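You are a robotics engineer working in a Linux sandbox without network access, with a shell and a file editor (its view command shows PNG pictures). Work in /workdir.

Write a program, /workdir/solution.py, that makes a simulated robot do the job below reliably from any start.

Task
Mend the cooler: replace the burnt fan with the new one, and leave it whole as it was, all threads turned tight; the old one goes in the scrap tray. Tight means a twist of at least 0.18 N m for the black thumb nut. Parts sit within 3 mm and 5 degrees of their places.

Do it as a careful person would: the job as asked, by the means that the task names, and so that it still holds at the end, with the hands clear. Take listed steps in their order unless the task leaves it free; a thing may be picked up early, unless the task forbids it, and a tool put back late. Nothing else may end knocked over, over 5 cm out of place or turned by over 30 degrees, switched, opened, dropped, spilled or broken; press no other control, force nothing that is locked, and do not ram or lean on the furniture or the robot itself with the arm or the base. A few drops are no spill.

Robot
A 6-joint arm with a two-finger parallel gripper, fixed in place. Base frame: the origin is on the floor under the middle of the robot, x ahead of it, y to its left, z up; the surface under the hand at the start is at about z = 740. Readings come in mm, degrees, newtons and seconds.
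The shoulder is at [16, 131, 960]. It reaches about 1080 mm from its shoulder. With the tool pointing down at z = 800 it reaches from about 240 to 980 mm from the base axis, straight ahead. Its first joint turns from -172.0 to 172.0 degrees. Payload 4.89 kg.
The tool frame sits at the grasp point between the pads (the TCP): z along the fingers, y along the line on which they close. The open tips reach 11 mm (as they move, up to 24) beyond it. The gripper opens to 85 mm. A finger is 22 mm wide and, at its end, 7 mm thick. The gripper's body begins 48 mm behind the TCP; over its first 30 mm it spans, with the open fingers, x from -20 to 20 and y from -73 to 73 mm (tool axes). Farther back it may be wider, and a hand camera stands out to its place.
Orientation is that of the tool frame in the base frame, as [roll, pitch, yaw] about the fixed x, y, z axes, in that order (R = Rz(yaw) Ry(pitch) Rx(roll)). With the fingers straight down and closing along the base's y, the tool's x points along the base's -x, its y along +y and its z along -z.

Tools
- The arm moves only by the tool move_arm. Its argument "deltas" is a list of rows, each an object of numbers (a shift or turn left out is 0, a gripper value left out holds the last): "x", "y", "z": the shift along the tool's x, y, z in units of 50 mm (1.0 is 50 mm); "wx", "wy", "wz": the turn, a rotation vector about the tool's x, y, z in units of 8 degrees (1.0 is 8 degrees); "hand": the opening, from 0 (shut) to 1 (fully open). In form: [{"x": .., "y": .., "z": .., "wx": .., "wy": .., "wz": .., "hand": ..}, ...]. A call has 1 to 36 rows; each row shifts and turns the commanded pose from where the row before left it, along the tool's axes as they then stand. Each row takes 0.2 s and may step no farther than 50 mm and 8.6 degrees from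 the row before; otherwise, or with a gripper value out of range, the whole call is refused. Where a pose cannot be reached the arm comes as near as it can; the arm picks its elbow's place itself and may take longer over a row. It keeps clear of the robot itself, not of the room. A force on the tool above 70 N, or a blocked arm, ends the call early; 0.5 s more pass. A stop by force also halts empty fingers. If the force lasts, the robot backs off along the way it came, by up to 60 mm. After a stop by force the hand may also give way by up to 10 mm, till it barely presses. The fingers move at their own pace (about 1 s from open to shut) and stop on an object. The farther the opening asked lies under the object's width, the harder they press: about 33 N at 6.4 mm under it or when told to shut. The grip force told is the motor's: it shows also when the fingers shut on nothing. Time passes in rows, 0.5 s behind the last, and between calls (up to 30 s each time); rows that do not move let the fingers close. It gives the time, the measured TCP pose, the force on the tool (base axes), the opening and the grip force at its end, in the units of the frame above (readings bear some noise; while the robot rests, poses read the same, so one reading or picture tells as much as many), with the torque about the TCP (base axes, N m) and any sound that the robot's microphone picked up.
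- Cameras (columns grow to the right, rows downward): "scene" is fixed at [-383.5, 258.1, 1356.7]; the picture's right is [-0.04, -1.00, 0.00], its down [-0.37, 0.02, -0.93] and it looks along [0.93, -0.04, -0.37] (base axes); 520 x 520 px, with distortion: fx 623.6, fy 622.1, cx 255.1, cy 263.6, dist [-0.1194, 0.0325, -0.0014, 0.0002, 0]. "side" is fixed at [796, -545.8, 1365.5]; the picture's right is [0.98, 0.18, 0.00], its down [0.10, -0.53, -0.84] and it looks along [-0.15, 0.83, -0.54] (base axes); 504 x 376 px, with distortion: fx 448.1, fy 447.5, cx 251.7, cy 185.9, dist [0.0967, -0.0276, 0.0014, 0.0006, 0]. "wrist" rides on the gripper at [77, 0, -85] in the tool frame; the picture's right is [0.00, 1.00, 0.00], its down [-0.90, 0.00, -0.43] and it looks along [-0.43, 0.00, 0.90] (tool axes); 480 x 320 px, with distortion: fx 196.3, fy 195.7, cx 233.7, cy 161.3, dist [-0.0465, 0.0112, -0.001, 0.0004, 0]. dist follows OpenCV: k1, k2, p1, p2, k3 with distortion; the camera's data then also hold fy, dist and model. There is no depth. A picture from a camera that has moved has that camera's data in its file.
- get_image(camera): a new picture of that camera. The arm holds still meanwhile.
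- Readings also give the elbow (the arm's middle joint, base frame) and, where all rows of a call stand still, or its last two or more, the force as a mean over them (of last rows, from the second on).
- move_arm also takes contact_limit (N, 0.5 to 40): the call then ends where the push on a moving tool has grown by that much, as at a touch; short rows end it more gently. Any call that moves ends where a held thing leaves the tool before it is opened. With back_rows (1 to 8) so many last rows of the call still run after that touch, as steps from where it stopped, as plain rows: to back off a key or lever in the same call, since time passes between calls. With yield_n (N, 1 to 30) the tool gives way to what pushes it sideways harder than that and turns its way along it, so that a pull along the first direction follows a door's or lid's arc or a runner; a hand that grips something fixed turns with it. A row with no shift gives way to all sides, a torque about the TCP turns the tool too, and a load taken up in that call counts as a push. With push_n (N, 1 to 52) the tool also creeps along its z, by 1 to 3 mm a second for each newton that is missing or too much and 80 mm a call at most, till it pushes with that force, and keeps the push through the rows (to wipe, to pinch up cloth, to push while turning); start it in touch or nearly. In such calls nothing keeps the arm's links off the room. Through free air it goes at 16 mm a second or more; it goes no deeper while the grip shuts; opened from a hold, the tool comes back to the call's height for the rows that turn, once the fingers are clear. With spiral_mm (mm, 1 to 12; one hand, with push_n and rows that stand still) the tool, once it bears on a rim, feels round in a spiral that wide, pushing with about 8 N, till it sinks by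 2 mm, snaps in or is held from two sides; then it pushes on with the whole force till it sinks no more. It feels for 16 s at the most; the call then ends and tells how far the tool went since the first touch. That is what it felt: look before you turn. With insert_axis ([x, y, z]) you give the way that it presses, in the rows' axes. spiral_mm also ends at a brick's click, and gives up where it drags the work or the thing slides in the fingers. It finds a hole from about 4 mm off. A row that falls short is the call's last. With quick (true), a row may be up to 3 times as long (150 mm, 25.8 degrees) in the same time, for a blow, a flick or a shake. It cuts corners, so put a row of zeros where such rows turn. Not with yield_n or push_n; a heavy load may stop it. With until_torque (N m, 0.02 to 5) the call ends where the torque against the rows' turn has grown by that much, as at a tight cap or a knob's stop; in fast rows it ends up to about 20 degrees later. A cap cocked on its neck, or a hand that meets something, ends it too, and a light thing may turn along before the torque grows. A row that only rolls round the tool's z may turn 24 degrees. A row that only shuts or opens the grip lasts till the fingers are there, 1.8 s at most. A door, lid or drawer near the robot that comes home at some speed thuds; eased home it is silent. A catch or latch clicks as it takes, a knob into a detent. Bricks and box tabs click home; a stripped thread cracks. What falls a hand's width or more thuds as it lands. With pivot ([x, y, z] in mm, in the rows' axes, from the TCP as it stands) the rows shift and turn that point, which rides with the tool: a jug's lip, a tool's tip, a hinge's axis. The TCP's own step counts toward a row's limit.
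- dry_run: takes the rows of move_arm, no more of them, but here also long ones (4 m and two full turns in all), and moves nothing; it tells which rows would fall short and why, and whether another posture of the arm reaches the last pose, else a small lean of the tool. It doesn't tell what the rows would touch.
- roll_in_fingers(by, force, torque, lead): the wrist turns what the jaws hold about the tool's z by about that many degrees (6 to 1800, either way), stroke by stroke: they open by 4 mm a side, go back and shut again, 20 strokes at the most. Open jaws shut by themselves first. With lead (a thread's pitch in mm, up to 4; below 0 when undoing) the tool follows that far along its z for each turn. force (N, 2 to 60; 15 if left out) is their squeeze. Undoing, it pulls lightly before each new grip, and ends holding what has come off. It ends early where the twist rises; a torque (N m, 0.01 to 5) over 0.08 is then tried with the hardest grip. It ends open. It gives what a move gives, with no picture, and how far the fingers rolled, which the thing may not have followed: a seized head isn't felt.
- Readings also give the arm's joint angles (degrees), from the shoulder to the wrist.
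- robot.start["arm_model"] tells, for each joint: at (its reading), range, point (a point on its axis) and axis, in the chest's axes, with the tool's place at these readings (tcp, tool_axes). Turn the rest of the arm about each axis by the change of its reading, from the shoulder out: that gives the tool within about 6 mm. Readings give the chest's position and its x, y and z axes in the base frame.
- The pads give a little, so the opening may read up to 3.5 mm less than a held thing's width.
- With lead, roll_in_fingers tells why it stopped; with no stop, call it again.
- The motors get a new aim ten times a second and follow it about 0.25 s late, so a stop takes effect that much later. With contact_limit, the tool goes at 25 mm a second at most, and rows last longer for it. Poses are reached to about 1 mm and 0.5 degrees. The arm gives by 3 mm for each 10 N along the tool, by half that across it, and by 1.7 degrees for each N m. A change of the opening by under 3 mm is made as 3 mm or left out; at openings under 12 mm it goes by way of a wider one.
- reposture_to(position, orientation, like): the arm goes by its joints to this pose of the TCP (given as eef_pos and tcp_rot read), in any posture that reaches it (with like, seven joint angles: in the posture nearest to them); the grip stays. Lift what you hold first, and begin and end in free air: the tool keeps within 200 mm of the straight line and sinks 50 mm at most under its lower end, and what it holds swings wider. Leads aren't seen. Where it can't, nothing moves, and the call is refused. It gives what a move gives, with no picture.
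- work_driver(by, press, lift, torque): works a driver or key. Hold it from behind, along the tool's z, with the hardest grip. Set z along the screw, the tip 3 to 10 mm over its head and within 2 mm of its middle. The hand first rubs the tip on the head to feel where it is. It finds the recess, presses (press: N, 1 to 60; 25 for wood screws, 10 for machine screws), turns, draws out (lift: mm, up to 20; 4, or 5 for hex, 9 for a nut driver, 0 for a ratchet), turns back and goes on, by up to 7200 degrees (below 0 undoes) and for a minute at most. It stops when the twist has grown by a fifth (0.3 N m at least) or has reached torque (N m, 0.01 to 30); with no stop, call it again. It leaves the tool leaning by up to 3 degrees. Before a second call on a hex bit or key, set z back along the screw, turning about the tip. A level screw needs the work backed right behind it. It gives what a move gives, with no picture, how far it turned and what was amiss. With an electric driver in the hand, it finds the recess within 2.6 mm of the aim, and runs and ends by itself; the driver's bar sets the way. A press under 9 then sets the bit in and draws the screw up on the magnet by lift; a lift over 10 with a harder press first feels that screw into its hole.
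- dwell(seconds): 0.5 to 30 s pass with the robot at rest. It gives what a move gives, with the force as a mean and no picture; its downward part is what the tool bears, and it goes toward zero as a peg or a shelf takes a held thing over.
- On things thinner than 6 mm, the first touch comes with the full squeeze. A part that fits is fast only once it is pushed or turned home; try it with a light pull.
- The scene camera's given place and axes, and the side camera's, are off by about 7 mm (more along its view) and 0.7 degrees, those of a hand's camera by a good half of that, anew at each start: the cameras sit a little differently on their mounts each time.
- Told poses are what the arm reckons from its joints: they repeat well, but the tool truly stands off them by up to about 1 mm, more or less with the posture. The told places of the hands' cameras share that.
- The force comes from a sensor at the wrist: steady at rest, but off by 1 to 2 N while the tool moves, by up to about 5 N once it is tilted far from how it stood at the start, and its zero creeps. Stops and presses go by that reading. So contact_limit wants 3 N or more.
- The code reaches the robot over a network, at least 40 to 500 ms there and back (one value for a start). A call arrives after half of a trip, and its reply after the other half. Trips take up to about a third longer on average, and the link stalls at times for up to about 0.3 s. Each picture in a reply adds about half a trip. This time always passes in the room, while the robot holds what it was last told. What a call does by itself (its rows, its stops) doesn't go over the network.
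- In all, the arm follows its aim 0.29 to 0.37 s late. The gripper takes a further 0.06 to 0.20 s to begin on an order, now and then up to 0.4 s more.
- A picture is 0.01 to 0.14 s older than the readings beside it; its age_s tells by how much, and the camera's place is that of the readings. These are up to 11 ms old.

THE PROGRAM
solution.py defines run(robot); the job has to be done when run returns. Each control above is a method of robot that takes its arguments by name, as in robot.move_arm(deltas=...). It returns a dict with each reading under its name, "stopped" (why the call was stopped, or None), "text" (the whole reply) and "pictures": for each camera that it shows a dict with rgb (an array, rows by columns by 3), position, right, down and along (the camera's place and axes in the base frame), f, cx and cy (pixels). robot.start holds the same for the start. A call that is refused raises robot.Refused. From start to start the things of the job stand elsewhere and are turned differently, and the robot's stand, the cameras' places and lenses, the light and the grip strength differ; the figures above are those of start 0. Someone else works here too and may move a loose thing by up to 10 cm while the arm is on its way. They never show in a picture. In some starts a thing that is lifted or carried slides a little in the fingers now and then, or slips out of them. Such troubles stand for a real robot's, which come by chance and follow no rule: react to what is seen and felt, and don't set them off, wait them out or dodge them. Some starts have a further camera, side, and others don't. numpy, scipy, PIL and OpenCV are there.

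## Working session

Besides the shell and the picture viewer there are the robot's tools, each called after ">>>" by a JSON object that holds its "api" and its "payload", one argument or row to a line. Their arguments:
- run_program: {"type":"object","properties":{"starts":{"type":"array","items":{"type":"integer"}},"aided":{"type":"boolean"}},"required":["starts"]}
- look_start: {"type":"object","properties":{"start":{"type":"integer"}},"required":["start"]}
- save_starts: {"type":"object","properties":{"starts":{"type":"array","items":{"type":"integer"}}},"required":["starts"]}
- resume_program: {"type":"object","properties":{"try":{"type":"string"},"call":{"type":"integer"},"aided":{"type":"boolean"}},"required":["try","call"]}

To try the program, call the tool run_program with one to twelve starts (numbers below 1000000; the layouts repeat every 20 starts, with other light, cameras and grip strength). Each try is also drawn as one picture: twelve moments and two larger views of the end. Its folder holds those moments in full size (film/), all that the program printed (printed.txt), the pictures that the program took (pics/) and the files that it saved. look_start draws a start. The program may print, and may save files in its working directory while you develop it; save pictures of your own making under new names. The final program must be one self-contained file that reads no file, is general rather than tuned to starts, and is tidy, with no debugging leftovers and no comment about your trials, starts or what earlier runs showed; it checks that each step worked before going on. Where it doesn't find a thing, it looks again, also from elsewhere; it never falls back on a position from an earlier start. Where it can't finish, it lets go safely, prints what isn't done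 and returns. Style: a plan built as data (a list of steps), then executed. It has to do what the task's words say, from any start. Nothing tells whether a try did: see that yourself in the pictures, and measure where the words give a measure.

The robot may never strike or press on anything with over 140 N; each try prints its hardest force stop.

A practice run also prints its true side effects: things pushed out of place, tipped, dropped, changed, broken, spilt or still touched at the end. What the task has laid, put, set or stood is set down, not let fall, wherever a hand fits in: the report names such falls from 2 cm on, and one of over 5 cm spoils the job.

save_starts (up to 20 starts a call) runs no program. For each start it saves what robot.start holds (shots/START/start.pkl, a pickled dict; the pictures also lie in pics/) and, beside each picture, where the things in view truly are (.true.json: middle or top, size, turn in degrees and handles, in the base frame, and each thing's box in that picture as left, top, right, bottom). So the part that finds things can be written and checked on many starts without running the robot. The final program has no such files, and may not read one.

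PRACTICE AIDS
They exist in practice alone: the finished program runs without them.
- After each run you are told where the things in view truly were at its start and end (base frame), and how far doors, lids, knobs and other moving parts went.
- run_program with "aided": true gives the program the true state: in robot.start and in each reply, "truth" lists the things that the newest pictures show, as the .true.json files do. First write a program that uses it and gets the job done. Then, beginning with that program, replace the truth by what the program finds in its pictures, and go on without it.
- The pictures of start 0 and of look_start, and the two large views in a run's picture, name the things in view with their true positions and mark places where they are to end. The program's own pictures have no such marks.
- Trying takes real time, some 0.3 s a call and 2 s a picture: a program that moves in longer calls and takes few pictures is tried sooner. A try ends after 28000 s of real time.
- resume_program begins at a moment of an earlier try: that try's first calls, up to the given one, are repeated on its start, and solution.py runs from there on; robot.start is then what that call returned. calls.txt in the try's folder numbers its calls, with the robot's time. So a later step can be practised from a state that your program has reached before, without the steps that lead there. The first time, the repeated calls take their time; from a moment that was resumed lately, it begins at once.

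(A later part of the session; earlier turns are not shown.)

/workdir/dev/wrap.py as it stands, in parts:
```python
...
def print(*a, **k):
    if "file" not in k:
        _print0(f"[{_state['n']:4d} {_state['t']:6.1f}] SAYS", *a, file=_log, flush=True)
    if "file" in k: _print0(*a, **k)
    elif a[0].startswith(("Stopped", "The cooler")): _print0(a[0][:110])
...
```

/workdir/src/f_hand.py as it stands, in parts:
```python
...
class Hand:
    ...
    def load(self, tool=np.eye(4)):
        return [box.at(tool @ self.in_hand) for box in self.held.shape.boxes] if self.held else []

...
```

```bash
cd /workdir && cat dev/wrap.py && ls runs/020_start60 | head -30 && ls runs | sed 's/_start.*//' | uniq -c
```

```text
# ============================================================================ DEV WRAPPER (not in the final file)
import pickle as _pickle, time as _time, traceback as _tb, resource as _res, sys as _sys
_log = None
_state = {"n": 0, "t": 0, "truth": {}, "pic": 0, "fit": 0}
def L(*a):
    print(f"[{_state['n']:4d} {_state['t']:6.1f}]", *a, file=_log, flush=True)
def _p(pose):
    if pose is None: return "None"
    return f"({pose[0,3]:.1f},{pose[1,3]:.1f},{pose[2,3]:.1f} h{heading(pose):.1f} t{tilt(pose):.1f})"
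class _Proxy:
    def __init__(self, robot):
        self._r = robot; self.start = robot.start; self.Refused = robot.Refused
    def _note(self, r):
        for t in r.get("truth") or []:
            _state["truth"].setdefault("all", []).append(t)
    def move_arm(self, **k):
        _state["n"] += 1
        d = k["deltas"]
        try:
            r = self._r.move_arm(**k)
        except self._r.Refused as e:
            L("REFUSED", e, d); raise
        _state["t"] = r.get("t", _state["t"])
        s = {a: round(sum(x.get(a, 0) for x in d) * (50 if len(a) == 1 else 8), 1) for a in ("x", "y", "z", "wx", "wy", "wz")}
        s = {a: v for a, v in s.items() if v}
        extra = {a: v for a, v in k.items() if a != "deltas"}
        if "hand" in d[-1]: extra["hand"] = round(d[-1]["hand"] * 85, 1)
        L(f"   move {len(d)} {s} {extra} -> {r['eef_pos']} {r['tcp_rot']} F{r.get('mean force', r['contact_force'])} T{r['wrist_torque']} w{r['gripper_width']} j{r['joint angles'][-1]}",
          ("STOP " + r["stopped"]) if r["stopped"] else "", " | ".join(l for l in r["text"].splitlines() if "heard" in l or "short" in l))
        return r
    def __getattr__(self, name):
        def call(**k):
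            _state["n"] += 1
            r = getattr(self._r, name)(**k)
            if name != "get_image":
                _state["t"] = r.get("t", _state["t"]); L(f"   move {name} {k} -> {r['eef_pos']} {r['tcp_rot']} F{r.get('mean force', r['contact_force'])} T{r['wrist_torque']} w{r['gripper_width']}", ("STOP " + r["stopped"]) if r["stopped"] else "", " | ".join(l for l in r["text"].splitlines() if "heard" in l))
            else:
                _state["last"] = r
            return r
        return call
_look0 = Arm.look
def _look(self):
    v = _look0(self); r = _state["last"]; _state["pic"] += 1; v.index = _state["pic"]; v.truth = r.get("truth")
    p = dict(r["pictures"]["wrist"]); p["rgb"] = cv2.imencode(".png", np.ascontiguousarray(p["rgb"]))[1]
    _pickle.dump({"picture": p, "w": self.opening, "truth": v.truth, "correction": self.mount.correction, "slack": self.mount.slack, "told": self.mount.told, "tool": v.tool}, open(f"v{v.index:03d}.pkl", "wb"))
    L(f"  look v{v.index:03d}", _p(v.tool))
    return v
Arm.look = _look
def _overlay(view, shape, pose, tag):
    k = 2
    im = cv2.resize(np.uint8(np.clip(view.image, 0, 255))[:, :, ::-1], None, fx=k, fy=k, interpolation=cv2.INTER_CUBIC)
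    if pose is not None:
        m = match_edges(view, view.gradients(), shape, pose, 1.5); e = misfits([m], pose)
        for p, x in zip(view.project(carry(pose, m.points)), e):
            cv2.circle(im, tuple(int(round(((c + .5) * k - .5) * 16)) for c in p), 20, (0, 255, 0) if abs(x) < 0.8 else (0, 0, 255), -1, cv2.LINE_AA, 4)
    cv2.putText(im, tag, (5, 20), 0, 0.6, (255, 0, 255), 2)
    _state["fit"] += 1
    cv2.imwrite(f"f{_state['fit']:03d}.jpg", im, [cv2.IMWRITE_JPEG_QUALITY, 80])
    return f"f{_state['fit']:03d}"
def _near(view, pose):
    if not getattr(view, "truth", None) or pose is None: return ""
    c = [t for t in view.truth if "centre" in t]
    if not c: return ""
    t = min(c, key=lambda t: np.linalg.norm(np.array(t["centre"]) - pose[:3, 3]))
    return f" | truth {t['name']} {t['centre']} yaw {t.get('yaw')} tilt {t.get('tilt')} err {np.round(pose[:3,3]-t['centre'],1)}"
def _report(kind, shape, fit, views):
    tag = f"{kind} v{views[-1].index} sup {fit.support:.2f} fill {fit.fill:.2f} seen {fit.seen:.2f}"
    L("  FIT", _overlay(views[-1], shape, fit.pose, tag), tag, _p(fit.pose), _near(views[-1], fit.pose))
_depth = [0]
_track0 = track
def track(shape, guess, views, *a, **k):
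    fit = _track0(shape, guess, views, *a, **k)
    if not _depth[0]:
        _report("track:" + _sys._getframe(1).f_code.co_name, shape, fit, views); L("      guess", _p(guess))
    return fit
_search0 = Scene.search
def _search(self, thing, views, shape=None, *a, **k):
    _depth[0] += 1
    try: fit = _search0(self, thing, views, shape, *a, **k)
    finally: _depth[0] -= 1
    _report("search:" + thing.name, shape or thing.shape, fit, views)
    return fit
Scene.search = _search
_cal0 = calibrate
def calibrate(shape, guess, views, rng):
    _depth[0] += 1
    try: fit = _cal0(shape, guess, views, rng)
    finally: _depth[0] -= 1
    _report("calibrate", shape, fit, views); c = views[0].mount.correction
    L("  correction", c[:3, 3].round(2), turn_between(frame(), c).round(2))
    return fit
def _show(x):
    if isinstance(x, Thing): return x.name
    if isinstance(x, np.ndarray) and x.shape == (4, 4): return _p(x)
    if isinstance(x, Grasp): return "Grasp" + _p(x.tool) + _p(x.in_hand)
    if isinstance(x, np.ndarray): return str(x.round(1))
    if isinstance(x, (tuple, list)): return "(" + ",".join(map(_show, x[:4])) + ")"
    if isinstance(x, float): return f"{x:.2f}"
    return str(x)[:40]
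def _trace(cls, name):
    f = getattr(cls, name, None)
    if f is None: return
    def g(self, *a, **k):
        L(" >", name, *map(_show, a), *(f"{n}={_show(v)}" for n, v in k.items()))
        t0 = _time.process_time()
        r = f(self, *a, **k)
        dt = _time.process_time() - t0
        if r is not None or name == "check_hold": L(" <", name, _show(r), f"cpu {dt:.1f}", _p(self.in_hand) if name == "check_hold" else "")
        return r
    setattr(cls, name, g)
for _n in "travel lower find confirm drag_clear choose_grasp take check_hold choose_setting set_down park let_go holds_squarely".split(): _trace(Hand, _n)
for _n in "offer insert regrip thread_holds start_thread".split(): _trace(Mender, _n)
_carry0 = carry_out
_print0 = print
def carry_out(mender, step):
    L("STEP", step.words, f"cpu {_time.process_time():.0f} rss {_res.getrusage(0).ru_maxrss // 1024}")
    _state["mender"] = mender
    _carry0(mender, step)
    _pickle.dump(_dump(mender), open(f"state_{_state['n']:04d}.pkl", "wb"))
def _dump(m):
    return {"things": {n: (t.pose, t.last, t.mounted, t.home) for n, t in m.things.items()}, "bench": m.scene.bench, "mat": m.scene.mat,
            "correction": m.arm.mount.correction, "told": m.arm.mount.told, "held": m.held and m.held.name, "in_hand": m.in_hand, "aim": m.arm.aim}
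def print(*a, **k):
    if "file" not in k:
        _print0(f"[{_state['n']:4d} {_state['t']:6.1f}] SAYS", *a, file=_log, flush=True)
    if "file" in k: _print0(*a, **k)
    elif a[0].startswith(("Stopped", "The cooler")): _print0(a[0][:110])
_run0 = run
def run(robot):
    global _log
    _log = open("log.txt", "w")
    try:
        _run0(_Proxy(robot))
    except Exception:
        _print0(_tb.format_exc(), file=_log, flush=True); _print0(_tb.format_exc()[-90:])
    L("END", f"cpu {_time.process_time():.0f} rss {_res.getrusage(0).ru_maxrss // 1024}")
    _print0(f"t={_state['t']} calls={_state['n']}")
calls.txt
f001.jpg
f002.jpg
f003.jpg
f004.jpg
f005.jpg
f006.jpg
f007.jpg
f008.jpg
f009.jpg
f010.jpg
f011.jpg
f012.jpg
f013.jpg
f014.jpg
f015.jpg
f016.jpg
f017.jpg
f018.jpg
f019.jpg
f020.jpg
f021.jpg
f022.jpg
f023.jpg
f024.jpg
f025.jpg
f026.jpg
f027.jpg
f028.jpg
f029.jpg
      1 002
      1 003
      1 004
      1 005
      1 006
      1 007
      1 008
      1 009
     12 010
      1 011
      4 012
      8 013
     12 014
     12 015
      8 016
      1 017
      1 018
     12 019
     12 020
```

```bash
cd /workdir && awk '/STEP screw on the right nut/,/STEP check that the burnt/' runs/020_start60/log.txt | grep -v FIT | grep -v guess | sed -e 's/-> \[\([^]]*\)\] \[[^]]*\]/-> [\1]/' | cut -c1-200 | tail -120
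```

```text
[ 476  740.2]    move 1 {'y': 0.1, 'z': -0.7, 'wx': 0.1, 'wy': 0.1, 'wz': 0.1} {} -> [680.2, 211.2, 874.7] F[0.3, -0.3, 0.0] T[0.04, 0.05, 0.0] w38.1 j-166.0  
[ 477  741.3]    move dwell {'seconds': 0.5} -> [680.2, 211.2, 874.6] F[0.21, -0.48, 0.07] T[0.05, 0.04, 0.0] w38.1  
[ 478  742.8]    move 1 {} {'hand': np.float64(15.6)} -> [680.2, 210.8, 874.8] F[0.05, -1.34, 0.17] T[-0.06, -0.04, 0.0] w25.1 j-165.9  
[ 479  746.4]    move 14 {'z': 0.9, 'wz': 332.0} {'until_torque': 0.15} -> [680.1, 210.9, 873.7] F[0.3, -0.7, -0.2] T[0.08, 0.04, 0.02] w24.8 j166.1  
[ 479  746.4]  > regrip right nut -166.00
[ 480  747.7]    move 1 {} {'hand': np.float64(37.6)} -> [680.2, 210.9, 873.7] F[0.58, 0.0, -0.03] T[-0.05, 0.1, 0.02] w37.5 j166.1  
[ 481  751.2]    move 14 {'wz': -332.0} {} -> [680.2, 211.0, 873.5] F[1.4, -1.1, 0.0] T[0.15, 0.2, 0.01] w37.5 j-166.2  
[ 482  752.3]    move dwell {'seconds': 0.5} -> [680.2, 210.9, 873.5] F[1.26, -0.95, -0.12] T[0.11, 0.18, 0.01] w37.5  
[ 483  753.6]    move 1 {} {'hand': np.float64(15.6)} -> [680.2, 210.8, 873.5] F[1.16, -1.23, 0.18] T[0.14, 0.13, 0.0] w25.9 j-166.0  
[ 484  757.1]    move 14 {'z': 0.9, 'wz': 332.0} {'until_torque': 0.15} -> [680.4, 210.7, 872.6] F[0.8, -0.5, 2.1] T[0.11, 0.11, 0.05] w25.9 j166.1  
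[ 484  757.1]  > regrip right nut -166.00
[ 485  758.4]    move 1 {} {'hand': np.float64(37.6)} -> [680.3, 210.7, 871.6] F[0.73, -0.58, 0.54] T[0.09, 0.12, 0.01] w38.1 j166.2  
[ 486  762.0]    move 14 {'wz': -332.0} {} -> [680.2, 211.0, 871.7] F[1.3, -0.1, 0.3] T[0.03, 0.18, 0.01] w38.1 j-165.9  
[ 487  762.9]    move 1 {'z': -0.8, 'wy': 0.1, 'wz': -0.1} {} -> [680.1, 210.9, 873.0] F[1.4, -0.3, -0.1] T[0.06, 0.2, 0.0] w38.1 j-165.7  
[ 488  764.0]    move dwell {'seconds': 0.5} -> [680.1, 210.9, 872.9] F[1.34, -0.26, -0.15] T[0.05, 0.18, 0.01] w38.1  
[ 489  766.1]    move 1 {} {'hand': np.float64(15.6)} -> [680.1, 210.7, 873.0] F[1.68, -0.87, -0.03] T[-0.04, 0.31, 0.03] w24.8 j-165.8  
[ 490  769.6]    move 14 {'z': 0.9, 'wz': 332.0} {'until_torque': 0.15} -> [680.0, 210.5, 871.6] F[0.9, 0.0, 2.6] T[-0.07, 0.13, 0.03] w24.3 j166.2  
[ 490  769.6]  > regrip right nut -166.00
[ 491  770.7]    move 1 {} {'hand': np.float64(37.6)} -> [680.2, 210.5, 870.9] F[1.23, -0.14, 0.5] T[0.06, 0.21, 0.02] w37.3 j165.7  
[ 492  774.2]    move 14 {'wz': -332.0} {} -> [680.3, 210.5, 871.0] F[0.7, -0.7, -0.5] T[0.09, 0.11, -0.01] w37.3 j-166.1  
[ 493  775.1]    move 1 {'y': -0.2, 'z': -0.6, 'wx': -0.1} {} -> [680.3, 211.0, 872.3] F[0.6, -0.1, -0.7] T[0.02, 0.09, -0.01] w37.3 j-165.9  
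[ 494  776.2]    move dwell {'seconds': 0.5} -> [680.3, 211.0, 872.2] F[0.56, -0.06, -0.7] T[0.02, 0.07, -0.01] w37.3  
[ 495  777.7]    move 1 {} {'hand': np.float64(15.6)} -> [680.3, 210.9, 872.3] F[0.55, -0.24, -0.54] T[0.02, 0.1, -0.02] w25.7 j-165.9  
[ 496  781.5]    move 14 {'z': 0.9, 'wz': 332.0} {'until_torque': 0.15} -> [680.1, 210.7, 871.5] F[0.4, -0.5, -0.6] T[0.06, 0.03, -0.09] w25.7 j73.5 STOP stopped in row 11: the torque grew by the amou
[ 497  782.6]    move 1 {} {'hand': np.float64(37.6)} -> [680.1, 210.7, 871.5] F[0.6, -0.76, -1.14] T[0.15, 0.05, 0.0] w37.5 j72.7  
[ 498  784.9]    move 8 {'x': -0.1, 'z': -40.0} {'contact_limit': 18} -> [680.1, 210.9, 911.2] F[0.7, 0.8, -0.9] T[-0.11, 0.09, -0.02] w37.5 j72.7  
[ 498  784.9] STEP screw down the left nut cpu 32 rss 200
[ 498  784.9]  > regrip left nut -166.00
[ 499  785.9]    move 1 {} {'hand': np.float64(37.6)} -> [680.0, 210.9, 911.1] F[0.6, 0.86, -0.94] T[-0.1, 0.08, -0.02] w37.5 j72.7  
[ 499  785.9]  > travel (564.0,326.6,912.3 h126.6 t180.0)
[ 500  787.4]    move 4 {'x': 156.7, 'y': -47.5, 'z': -1.0, 'wy': 0.1, 'wz': -13.1} {} -> [563.0, 325.8, 911.9] F[0.9, -0.4, -0.9] T[0.09, 0.15, 0.01] w37.5 j73.0  
[ 501  790.3]    move 11 {'wz': -239.6} {} -> [563.1, 326.0, 912.1] F[0.2, -1.4, -0.7] T[0.22, 0.04, 0.0] w37.5 j-166.8  
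[ 501  790.3]  > lower (564.0,326.6,872.3 h6.1 t180.0) force=6 beyond=0
[ 502  792.2]    move 6 {'z': 27.0} {'contact_limit': 6} -> [563.1, 326.0, 885.4] F[0.6, 0.2, 0.5] T[-0.02, 0.11, 0.03] w37.5 j-166.7  
[ 503  794.4]    move 7 {'z': 13.0} {'contact_limit': 6} -> [563.0, 326.1, 872.1] F[0.0, 0.0, 0.2] T[0.01, 0.0, 0.01] w37.5 j-166.7  
[ 503  794.4]  < lower -0.19 cpu 0.0 
[ 504  795.3]    move 1 {'x': 0.6, 'y': -0.2, 'z': -0.1, 'wy': 0.1, 'wz': 0.3} {} -> [563.9, 325.9, 871.9] F[0.5, 0.2, 0.5] T[-0.02, 0.05, 0.03] w37.5 j-166.7  
[ 505  796.2]    move 1 {'x': 0.1, 'y': -0.4, 'z': -0.2, 'wy': 0.1, 'wz': 0.3} {} -> [563.9, 326.0, 871.9] F[0.4, -0.2, 0.3] T[0.03, 0.06, 0.03] w37.5 j-166.2  
[ 506  797.1]    move 1 {'x': 0.1, 'y': -0.3, 'z': -0.2, 'wx': -0.1, 'wy': 0.1} {} -> [563.9, 326.0, 871.9] F[0.5, -0.2, 0.4] T[0.03, 0.06, 0.03] w37.5 j-166.2  
[ 507  798.2]    move dwell {'seconds': 0.5} -> [563.9, 326.0, 871.9] F[0.59, -0.06, 0.23] T[0.03, 0.06, 0.03] w37.5  
[ 508  799.7]    move 1 {} {'hand': np.float64(15.6)} -> [564.2, 326.8, 872.3] F[0.46, -0.16, 0.17] T[-0.03, -0.01, 0.06] w25.1 j-166.1  
[ 509  801.5]    move 14 {'z': 0.9, 'wz': 332.0} {'until_torque': 0.15} -> [564.2, 326.8, 872.1] F[0.6, -1.9, 0.0] T[0.27, 0.12, -0.17] w24.0 j-76.4 STOP stopped in row 5: the torque grew by the amoun
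[ 510  802.8]    move 1 {} {'hand': np.float64(37.6)} -> [564.2, 326.8, 872.1] F[0.84, -1.61, -0.35] T[0.23, 0.11, 0.01] w37.3 j-77.0  
[ 511  805.1]    move 8 {'x': 0.2, 'y': 0.1, 'z': -40.0} {'contact_limit': 18} -> [563.8, 326.6, 911.5] F[0.5, -0.1, -0.8] T[0.01, 0.06, -0.01] w37.3 j-77.0  
[ 511  805.1] STEP tighten the right nut cpu 32 rss 200
[ 511  805.1]  > regrip right nut -166.00
[ 512  806.0]    move 1 {} {'hand': np.float64(37.6)} -> [563.9, 326.6, 911.3] F[0.31, -0.32, -0.76] T[0.04, 0.06, -0.01] w37.3 j-77.0  
[ 512  806.0]  > travel (680.3,210.9,911.4 h-96.6 t180.0)
[ 513  808.4]    move 4 {'x': 118.4, 'y': -112.9, 'z': 0.9, 'wx': 0.2, 'wy': -0.3, 'wz': 13.2} {} -> [680.7, 212.2, 911.3] F[0.9, -0.1, 0.4] T[0.03, 0.15, 0.01] w37.3 j-76.7  
[ 514  810.0]    move 4 {'wz': -89.6} {} -> [680.7, 212.2, 911.3] F[1.1, -0.9, -0.2] T[0.11, 0.16, 0.01] w37.3 j-166.3  
[ 514  810.0]  > lower (680.3,210.9,871.4 h-7.0 t180.0) force=6 beyond=0
[ 515  812.0]    move 6 {'z': 27.0} {'contact_limit': 6} -> [680.8, 212.5, 884.0] F[0.7, -0.2, -0.1] T[0.02, 0.11, 0.01] w37.3 j-166.3  
[ 516  814.1]    move 7 {'z': 13.0} {'contact_limit': 6} -> [680.4, 212.7, 871.2] F[1.2, -0.6, 0.5] T[0.09, 0.15, 0.01] w37.3 j-166.3  
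[ 516  814.1]  < lower -0.20 cpu 0.0 
[ 517  815.0]    move 1 {'y': 0.9, 'z': -0.1, 'wy': -0.1, 'wz': 0.2} {} -> [680.4, 211.8, 871.1] F[1.1, -0.5, 0.0] T[0.06, 0.14, 0.01] w37.3 j-166.4  
[ 518  816.8]    move 1 {'y': 0.4, 'z': -0.2, 'wy': -0.1, 'wz': 0.2} {} -> [681.4, 210.6, 870.9] F[1.1, -0.8, -0.6] T[0.13, 0.13, 0.0] w37.3 j-166.0  
[ 519  817.7]    move 1 {'x': -0.6, 'y': -0.1, 'z': -0.3, 'wy': -0.1, 'wz': -0.1} {} -> [680.2, 210.5, 872.1] F[1.0, -0.8, -0.4] T[0.13, 0.15, 0.0] w37.3 j-166.0  
[ 520  818.8]    move dwell {'seconds': 0.5} -> [680.2, 210.5, 871.9] F[1.17, -0.82, -0.48] T[0.12, 0.17, 0.0] w37.3  
[ 521  820.1]    move 1 {} {'hand': np.float64(15.6)} -> [680.2, 210.6, 871.8] F[1.19, -0.25, -0.13] T[-0.01, 0.31, 0.01] w25.7 j-166.1  
[ 522  821.4]    move 3 {'wz': 4.0} {} -> [680.3, 210.6, 871.8] F[0.6, 0.0, -0.09] T[-0.02, 0.04, 0.33] w25.9 j-162.6  
[ 523  822.7]    move 3 {'wz': 4.0} {} -> [680.3, 210.5, 871.8] F[0.36, -0.6, -0.74] T[0.03, 0.07, 0.28] w25.9 j-158.6  
[ 524  824.0]    move 3 {'wz': 4.0} {} -> [680.2, 210.5, 871.7] F[0.55, -0.34, -0.51] T[0.0, 0.08, 0.19] w25.9 j-154.5  
[ 525  825.3]    move 3 {'wz': 4.0} {} -> [680.3, 210.5, 871.7] F[0.88, -0.39, -0.56] T[0.05, 0.08, 0.13] w25.7 j-150.4  
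[ 526  826.7]    move 3 {'wz': 4.0} {} -> [680.2, 210.6, 871.7] F[0.34, -0.19, -0.76] T[0.14, 0.02, 0.06] w25.1 j-146.3  
[ 527  828.0]    move 3 {'wz': 4.0} {} -> [680.2, 210.6, 871.7] F[0.82, -0.78, -0.44] T[-0.02, 0.16, -0.04] w24.8 j-142.1  
[ 528  829.3]    move 3 {'wz': 4.0} {} -> [680.2, 210.7, 871.7] F[0.52, -0.64, -0.48] T[0.42, 0.03, 0.02] w24.3 j-138.4  
[ 529  831.2]    move 3 {'wz': 4.0} {} -> [680.2, 210.7, 871.7] F[0.8, -1.23, 0.03] T[0.32, 0.19, 0.15] w24.0 j-134.6  
[ 530  832.5]    move 3 {'wz': 4.0} {} -> [680.2, 210.7, 871.6] F[1.41, -0.79, -0.39] T[0.22, -0.06, 0.28] w24.0 j-131.0  
[ 531  833.9]    move 3 {'wz': 4.0} {} -> [680.2, 210.7, 871.6] F[1.2, -1.07, -0.03] T[-0.04, 0.45, 0.31] w24.0 j-126.8  
[ 532  835.2]    move 3 {'wz': 4.0} {} -> [680.2, 210.7, 871.6] F[0.84, -0.54, 0.54] T[-0.11, 0.11, 0.44] w24.0 j-122.8  
[ 533  836.5]    move 1 {} {'hand': np.float64(37.6)} -> [680.2, 210.7, 871.6] F[0.73, -0.56, 0.08] T[0.08, 0.1, 0.01] w38.1 j-122.2  
[ 534  838.8]    move 8 {'z': -40.0} {'contact_limit': 18} -> [680.6, 210.7, 911.4] F[0.5, -0.2, -0.1] T[0.03, 0.06, -0.01] w38.1 j-122.2  
[ 534  838.8] STEP tighten the left nut cpu 32 rss 200
[ 534  838.8]  > regrip left nut -166.00
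[ 535  839.7]    move 1 {} {'hand': np.float64(37.6)} -> [680.7, 210.7, 911.4] F[0.36, -0.21, -0.37] T[0.03, 0.08, 0.0] w38.1 j-122.2  
[ 535  839.7]  > travel (564.0,326.6,911.4 h-37.9 t180.0)
[ 536  842.2]    move 4 {'x': -163.6, 'y': 4.1, 'wz': -13.1} {} -> [564.6, 325.2, 911.8] F[0.7, -0.6, -1.4] T[0.09, 0.1, 0.0] w38.1 j-122.3  
[ 537  844.3]    move 2 {'wz': -44.0} {} -> [564.9, 326.0, 912.1] F[0.3, 0.2, -0.3] T[-0.02, 0.03, 0.01] w38.1 j-166.1  
[ 537  844.3]  > lower (564.0,326.6,871.4 h6.1 t180.0) force=6 beyond=0
[ 538  846.2]    move 6 {'z': 27.0} {'contact_limit': 6} -> [564.4, 326.4, 884.7] F[1.0, -0.9, 0.1] T[0.13, 0.15, 0.01] w38.1 j-166.0  
[ 539  848.3]    move 7 {'z': 13.0} {'contact_limit': 6} -> [564.5, 326.4, 871.6] F[-0.3, -0.8, 0.0] T[0.12, -0.05, 0.01] w38.1 j-166.0  
[ 539  848.3]  < lower 0.20 cpu 0.0 
[ 540  849.4]    move dwell {'seconds': 0.5} -> [564.4, 326.4, 871.6] F[-0.35, -0.88, -0.13] T[0.12, -0.06, 0.01] w38.1  
[ 541  850.7]    move 1 {} {'hand': np.float64(15.6)} -> [564.4, 326.6, 871.7] F[-0.07, -0.58, -0.01] T[0.18, -0.11, 0.03] w24.3 j-166.1  
[ 542  852.0]    move 3 {'wz': 4.0} {} -> [564.4, 326.5, 871.7] F[1.78, 2.93, 0.12] T[0.36, 0.07, 0.15] w24.3 j-162.7  
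[ 543  853.4]    move 3 {'wz': 4.0} {} -> [564.3, 326.4, 871.6] F[1.2, 3.76, 0.03] T[0.38, -0.12, 0.19] w24.3 j-158.9  
[ 544  854.8]    move 3 {'wz': 4.0} {} -> [564.3, 326.4, 871.6] F[0.82, 1.51, -0.16] T[-0.21, 0.18, 0.23] w24.3 j-154.8  
[ 545  856.1]    move 3 {'wz': 4.0} {} -> [564.3, 326.5, 871.6] F[0.71, -0.16, 0.2] T[0.19, -0.1, 0.27] w24.3 j-150.7  
[ 546  857.5]    move 3 {'wz': 4.0} {} -> [564.4, 326.5, 871.6] F[1.12, 0.34, 0.16] T[0.18, -0.01, 0.24] w24.3 j-146.6  
[ 547  858.8]    move 3 {'wz': 4.0} {} -> [564.4, 326.5, 871.6] F[1.99, 3.37, -0.29] T[0.02, 0.05, 0.24] w24.3 j-142.9  
[ 548  860.1]    move 3 {'wz': 4.0} {} -> [564.4, 326.5, 871.5] F[1.77, 3.35, -0.15] T[-0.04, 0.3, 0.28] w24.3 j-138.8  
[ 549  861.5]    move 3 {'wz': 4.0} {} -> [564.4, 326.5, 871.5] F[1.6, 0.36, 0.62] T[0.09, -0.01, 0.31] w24.3 j-134.8  
[ 550  863.0]    move 3 {'wz': 4.0} {} -> [564.3, 326.5, 871.5] F[0.92, 0.15, -0.45] T[0.18, 0.26, 0.3] w24.3 j-130.6  
[ 551  864.3]    move 3 {'wz': 4.0} {} -> [564.3, 326.5, 871.5] F[1.75, 2.61, -0.36] T[0.23, -0.01, 0.32] w24.3 j-127.0  
[ 552  865.6]    move 3 {'wz': 4.0} {} -> [564.4, 326.5, 871.5] F[1.5, 1.85, 0.02] T[0.32, 0.25, 0.32] w24.3 j-122.9  
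[ 553  866.9]    move 3 {'wz': 4.0} {} -> [564.4, 326.5, 871.4] F[2.16, 3.47, 0.53] T[0.17, -0.12, 0.33] w24.3 j-119.0  
[ 554  868.2]    move 3 {'wz': 4.0} {} -> [564.4, 326.5, 871.4] F[1.77, 3.01, -0.08] T[0.17, 0.02, 0.34] w24.3 j-114.8  
[ 555  869.5]    move 3 {'wz': 4.0} {} -> [564.3, 326.5, 871.4] F[1.84, 3.26, -0.34] T[0.0, 0.21, 0.41] w24.3 j-110.9  
[ 556  871.3]    move 1 {} {'hand': np.float64(37.6)} -> [564.3, 326.5, 871.4] F[0.86, 0.0, -0.97] T[0.0, 0.11, 0.01] w37.3 j-110.8  
[ 557  873.6]    move 8 {'z': -40.0} {'contact_limit': 18} -> [564.0, 326.1, 911.5] F[0.3, 0.0, -0.6] T[0.01, 0.03, -0.01] w37.3 j-110.2  
[ 557  873.6] STEP check that the right nut is still tight cpu 32 rss 200
[ 557  873.6]  > regrip right nut -166.00
[ 558  874.5]    move 1 {} {'hand': np.float64(37.6)} -> [564.0, 326.1, 911.3] F[0.23, -0.13, -0.65] T[0.0, 0.01, -0.01] w37.3 j-110.2  
[ 558  874.5]  > travel (680.3,210.9,911.4 h-63.0 t180.0)
[ 559  876.9]    move 4 {'x': 161.1, 'y': -28.9, 'wz': 13.1} {} -> [680.0, 211.6, 911.3] F[0.4, -0.8, -0.5] T[0.1, 0.05, 0.0] w37.3 j-110.4  
[ 560  879.1]    move 3 {'wz': -56.0} {} -> [681.0, 210.5, 911.6] F[-0.6, -0.3, -0.2] T[0.05, -0.09, 0.02] w37.3 j-166.1  
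[ 560  879.1]  > lower (680.3,210.9,871.4 h-7.0 t180.0) force=6 beyond=0
[ 561  881.0]    move 6 {'z': 27.0} {'contact_limit': 6} -> [680.6, 210.6, 884.6] F[0.8, -0.5, -0.5] T[0.07, 0.11, 0.0] w37.3 j-166.1  
[ 562  883.1]    move 7 {'z': 13.0} {'contact_limit': 6} -> [680.6, 210.2, 870.8] F[0.3, -0.8, 0.1] T[0.13, 0.03, 0.01] w37.3 j-166.1  
[ 562  883.1]  < lower -0.60 cpu 0.0 
[ 563  884.0]    move 1 {'x': -0.2, 'y': -0.3, 'z': -0.3} {} -> [680.6, 210.3, 870.9] F[0.2, -1.0, 0.2] T[0.15, 0.03, 0.01] w37.3 j-166.1  
[ 564  885.0]    move 1 {'x': -0.2, 'y': -0.3, 'z': -0.3} {} -> [679.8, 211.8, 871.8] F[0.8, 0.2, -0.5] T[-0.02, 0.12, 0.01] w37.3 j-166.0  
[ 565  885.9]    move 1 {'x': 0.3, 'y': 0.4, 'z': 0.2} {} -> [680.0, 211.7, 871.6] F[0.8, 0.2, -0.3] T[-0.03, 0.13, 0.02] w37.3 j-166.0  
[ 566  887.0]    move dwell {'seconds': 0.5} -> [680.0, 211.7, 871.6] F[0.74, 0.28, -0.42] T[-0.06, 0.15, 0.01] w37.3  
[ 567  888.3]    move 1 {} {'hand': np.float64(15.6)} -> [680.9, 210.6, 871.7] F[1.48, -0.13, -0.46] T[0.21, 0.25, 0.08] w24.3 j-166.3  
[ 568  889.6]    move 3 {'wz': 4.0} {} -> [680.8, 210.6, 871.7] F[0.44, -0.95, -0.57] T[0.17, 0.03, 0.34] w24.8 j-162.8  
[ 569  890.9]    move 3 {'wz': 4.0} {} -> [680.8, 210.5, 871.6] F[0.34, -0.45, -0.6] T[-0.02, 0.15, 0.4] w25.1 j-159.1  
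[ 570  892.0]    move 1 {} {'hand': np.float64(37.6)} -> [680.8, 210.5, 871.7] F[0.28, -0.38, -1.0] T[0.07, 0.04, 0.02] w38.1 j-158.1  
[ 571  894.3]    move 8 {'z': -40.0} {'contact_limit': 18} -> [680.3, 210.5, 911.3] F[0.1, -0.6, -0.5] T[0.1, 0.02, -0.01] w38.1 j-158.1  
[ 571  894.3] STEP check that the burnt fan still lies in the tray cpu 32 rss 200
```

```bash
cd /workdir && awk '/STEP take off the left nut/,/STEP lift off the grille/' runs/020_start60/log.txt | grep -v FIT | grep -v guess | sed -e 's/-> \[\([^]]*\)\] \[[^]]*\]/-> [\1]/' | cut -c1-200 | head -40; python3 - <<'E'
import pickle,glob
for f in sorted(glob.glob('/workdir/runs/016_start41/v0*.pkl'))[3:4]:
    d=pickle.load(open(f,'rb'))
    for t in d['truth'] or []: print(t)
E
```

```text
[  26   43.3] STEP take off the left nut cpu 15 rss 200
[  26   43.3]  > regrip left nut 166.00
[  27   53.6]    move 1 {} {'hand': np.float64(37.6)} -> [598.0, 258.6, 928.1] F[1.29, -0.05, -0.13] T[0.05, 0.16, 0.0] w37.5 j147.5  
[  27   53.6]  > travel (564.0,326.6,911.4 h52.7 t180.0)
[  28   54.7]    move 2 {'x': 26.8, 'y': -70.9, 'z': 16.7, 'wz': -7.3} {} -> [564.3, 326.6, 911.4] F[0.8, -0.4, -0.9] T[0.07, 0.12, 0.02] w37.5 j147.6  
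[  29   55.6]    move 1 {'wz': 18.6} {} -> [564.3, 326.7, 911.5] F[0.8, -0.7, -0.2] T[0.09, 0.11, 0.0] w37.5 j166.2  
[  29   55.6]  > lower (564.0,326.6,871.4 h34.1 t180.0) force=6 beyond=0
[  30   57.5]    move 6 {'z': 27.0} {'contact_limit': 6} -> [564.5, 326.9, 884.9] F[0.7, 0.5, -0.3] T[-0.05, 0.1, 0.01] w37.5 j166.1  
[  31   59.7]    move 7 {'z': 13.0} {'contact_limit': 6} -> [564.6, 327.0, 871.5] F[0.4, -0.6, -0.1] T[0.1, 0.04, 0.02] w37.5 j166.1  
[  31   59.7]  < lower 0.10 cpu 0.0 
[  32   60.7]    move dwell {'seconds': 0.5} -> [564.6, 326.9, 871.5] F[0.31, -0.51, -0.04] T[0.1, 0.05, 0.02] w37.5  
[  33   62.2]    move 1 {} {'hand': np.float64(15.6)} -> [564.6, 326.9, 871.5] F[0.38, -0.51, 0.01] T[0.08, 0.03, 0.0] w25.7 j166.1  
[  34   65.8]    move 14 {'z': -0.9, 'wz': -332.0} {} -> [564.7, 326.6, 872.4] F[0.4, 0.8, 0.0] T[0.14, 0.04, -0.02] w25.7 j-165.7  
[  34   65.8]  > regrip left nut 166.00
[  35   67.2]    move 1 {} {'hand': np.float64(37.6)} -> [564.7, 326.6, 872.4] F[0.29, 0.71, -0.24] T[-0.04, 0.07, -0.01] w37.3 j-165.7  
[  36   70.7]    move 14 {'wz': 332.0} {} -> [564.7, 326.6, 872.6] F[1.0, 0.0, -0.3] T[-0.01, 0.15, -0.01] w37.3 j166.3  
[  37   71.8]    move dwell {'seconds': 0.5} -> [564.7, 326.7, 872.6] F[0.93, 0.1, -0.18] T[0.0, 0.15, -0.01] w37.3  
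[  38   73.3]    move 1 {} {'hand': np.float64(15.6)} -> [564.7, 326.8, 872.7] F[0.61, 0.21, -0.11] T[0.05, 0.14, 0.02] w24.8 j166.0  
[  39   76.8]    move 14 {'z': -0.9, 'wz': -332.0} {} -> [564.5, 326.9, 873.3] F[1.0, 0.7, -0.9] T[0.03, 0.04, -0.05] w24.3 j-165.8  
[  39   76.8]  > regrip left nut 166.00
[  40   77.9]    move 1 {} {'hand': np.float64(37.6)} -> [564.5, 326.9, 873.3] F[0.68, -0.27, -0.45] T[0.06, 0.09, -0.02] w37.3 j-165.8  
[  41   81.4]    move 14 {'wz': 332.0} {} -> [564.4, 326.8, 873.4] F[0.4, -0.7, 0.3] T[0.12, 0.04, 0.01] w37.3 j166.3  
[  42   82.5]    move dwell {'seconds': 0.5} -> [564.4, 326.9, 873.4] F[0.24, -0.47, 0.25] T[0.07, 0.03, 0.01] w37.3  
[  43   83.8]    move 1 {} {'hand': np.float64(15.6)} -> [564.4, 327.0, 873.5] F[0.17, 0.03, 0.34] T[0.08, 0.02, 0.01] w25.9 j166.1  
[  44   87.3]    move 14 {'z': -0.9, 'wz': -332.0} {} -> [564.5, 326.9, 874.5] F[0.0, 0.3, -0.1] T[-0.02, -0.01, -0.01] w25.9 j-165.7  
[  44   87.3]  > regrip left nut 166.00
[  45   88.7]    move 1 {} {'hand': np.float64(37.6)} -> [564.4, 326.6, 875.6] F[-0.09, 0.18, -0.66] T[-0.03, -0.05, 0.0] w37.5 j-165.7  
[  46   92.2]    move 14 {'wz': 332.0} {} -> [564.3, 326.5, 875.5] F[0.9, -0.3, 0.0] T[0.03, 0.13, -0.01] w37.5 j166.1  
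[  47   93.1]    move 1 {'x': -0.1, 'y': -0.1, 'z': 0.7, 'wx': -0.1, 'wy': 0.1, 'wz': -0.1} {} -> [564.0, 326.7, 874.6] F[0.5, -0.7, -0.3] T[0.1, 0.07, -0.02] w37.5 j165.9  
[  48   94.2]    move dwell {'seconds': 0.5} -> [564.0, 326.7, 874.6] F[0.42, -0.61, -0.28] T[0.07, 0.07, -0.02] w37.5  
[  49   95.5]    move 1 {} {'hand': np.float64(15.6)} -> [564.0, 326.9, 874.9] F[0.12, 0.01, 0.3] T[0.09, 0.04, -0.01] w25.1 j166.0  
[  50   99.0]    move 14 {'z': -0.9, 'wz': -332.0} {} -> [564.4, 326.8, 875.6] F[0.2, -0.2, -0.1] T[0.06, 0.01, -0.04] w25.1 j-165.7  
[  50   99.0]  > regrip left nut 166.00
[  51  100.3]    move 1 {} {'hand': np.float64(37.6)} -> [564.3, 326.8, 875.6] F[0.27, -0.18, -0.29] T[0.04, 0.02, -0.01] w37.3 j-165.7  
[  52  103.9]    move 14 {'wz': 332.0} {} -> [564.4, 326.9, 875.6] F[0.1, -0.3, -0.9] T[0.05, 0.0, 0.0] w37.3 j166.2  
[  53  104.9]    move dwell {'seconds': 0.5} -> [564.2, 327.0, 875.6] F[0.12, -0.13, -0.96] T[0.05, 0.01, 0.0] w37.3  
[  54  106.5]    move 1 {} {'hand': np.float64(15.6)} -> [564.2, 326.9, 875.7] F[0.25, -0.47, -0.98] T[0.03, 0.0, 0.02] w24.8 j166.0  
[  55  110.0]    move 14 {'z': -0.9, 'wz': -332.0} {} -> [564.4, 326.7, 876.8] F[0.8, 0.5, 0.1] T[-0.05, 0.1, -0.02] w24.8 j-166.0  
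[  55  110.0]  > thread_holds
[  56  111.9]    move 6 {'z': -5.3} {} -> [564.4, 326.8, 877.4] F[1.58, 0.26, -12.93] T[-0.08, 0.09, 0.02] w24.0 j-165.9  
{'name': 'fan', 'centre': [630.0, -106.0, 800.0], 'size': [40.0, 40.0, 28.0], 'yaw': -90.0, 'tilt': 0, 'foot_top_z': [786.0, 814.0]}
{'name': 'fan', 'centre': [644.0, -333.0, 754.0], 'size': [40.0, 40.0, 28.0], 'yaw': -99.0, 'tilt': 0, 'foot_top_z': [740.0, 768.0]}
{'name': 'fan', 'centre': [630.0, -194.0, 800.0], 'size': [40.0, 40.0, 28.0], 'yaw': -90.0, 'tilt': 0, 'foot_top_z': [786.0, 814.0]}
{'name': 'blue fan frame', 'centre': [630.0, -150.0, 819.0], 'size': [184.0, 52.0, 10.0], 'yaw': -90.0, 'tilt': 0, 'foot_top_z': [814.0, 824.0]}
{'name': 'yellow filter cassette', 'centre': [630.0, -150.0, 830.0], 'size': [184.0, 48.0, 12.0], 'yaw': -90.0, 'tilt': 0, 'foot_top_z': [824.0, 836.0]}
{'name': 'fan grille', 'centre': [630.0, -150.0, 840.0], 'size': [184.0, 52.0, 9.0], 'yaw': -90.0, 'tilt': 0, 'foot_top_z': [836.0, 845.0]}
{'name': 'black thumb nut', 'centre': [630.0, -68.0, 853.0], 'size': [26.0, 26.0, 17.0], 'yaw': -90.0, 'tilt': 0, 'foot_top_z': [845.0, 862.0]}
{'name': 'black thumb nut', 'centre': [630.0, -232.0, 853.0], 'size': [26.0, 26.0, 17.0], 'yaw': -90.0, 'tilt': 0, 'foot_top_z': [845.0, 862.0]}
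{'name': 'burnt fan', 'centre': [630.0, -150.0, 800.0], 'size': [40.0, 40.0, 28.0], 'yaw': -90.0, 'tilt': 0, 'foot_top_z': [786.0, 814.0]}
{'name': 'scrap tray', 'top': [702.0, -451.0, 744.0], 'size': [114.0, 114.0], 'yaw': 106.0}
{'name': 'leaflet', 'centre': [876.0, -125.0, 873.0], 'size': [420.0, 193.0, 265.0], 'yaw': -85.0, 'tilt': 0, 'foot_top_z': [740.0, 1005.0]}
{'name': 'scrap tray', 'centre': [702.0, -451.0, 755.0], 'size': [120.0, 120.0, 30.0], 'yaw': 106.0, 'tilt': 0, 'foot_top_z': [740.0, 770.0]}
```

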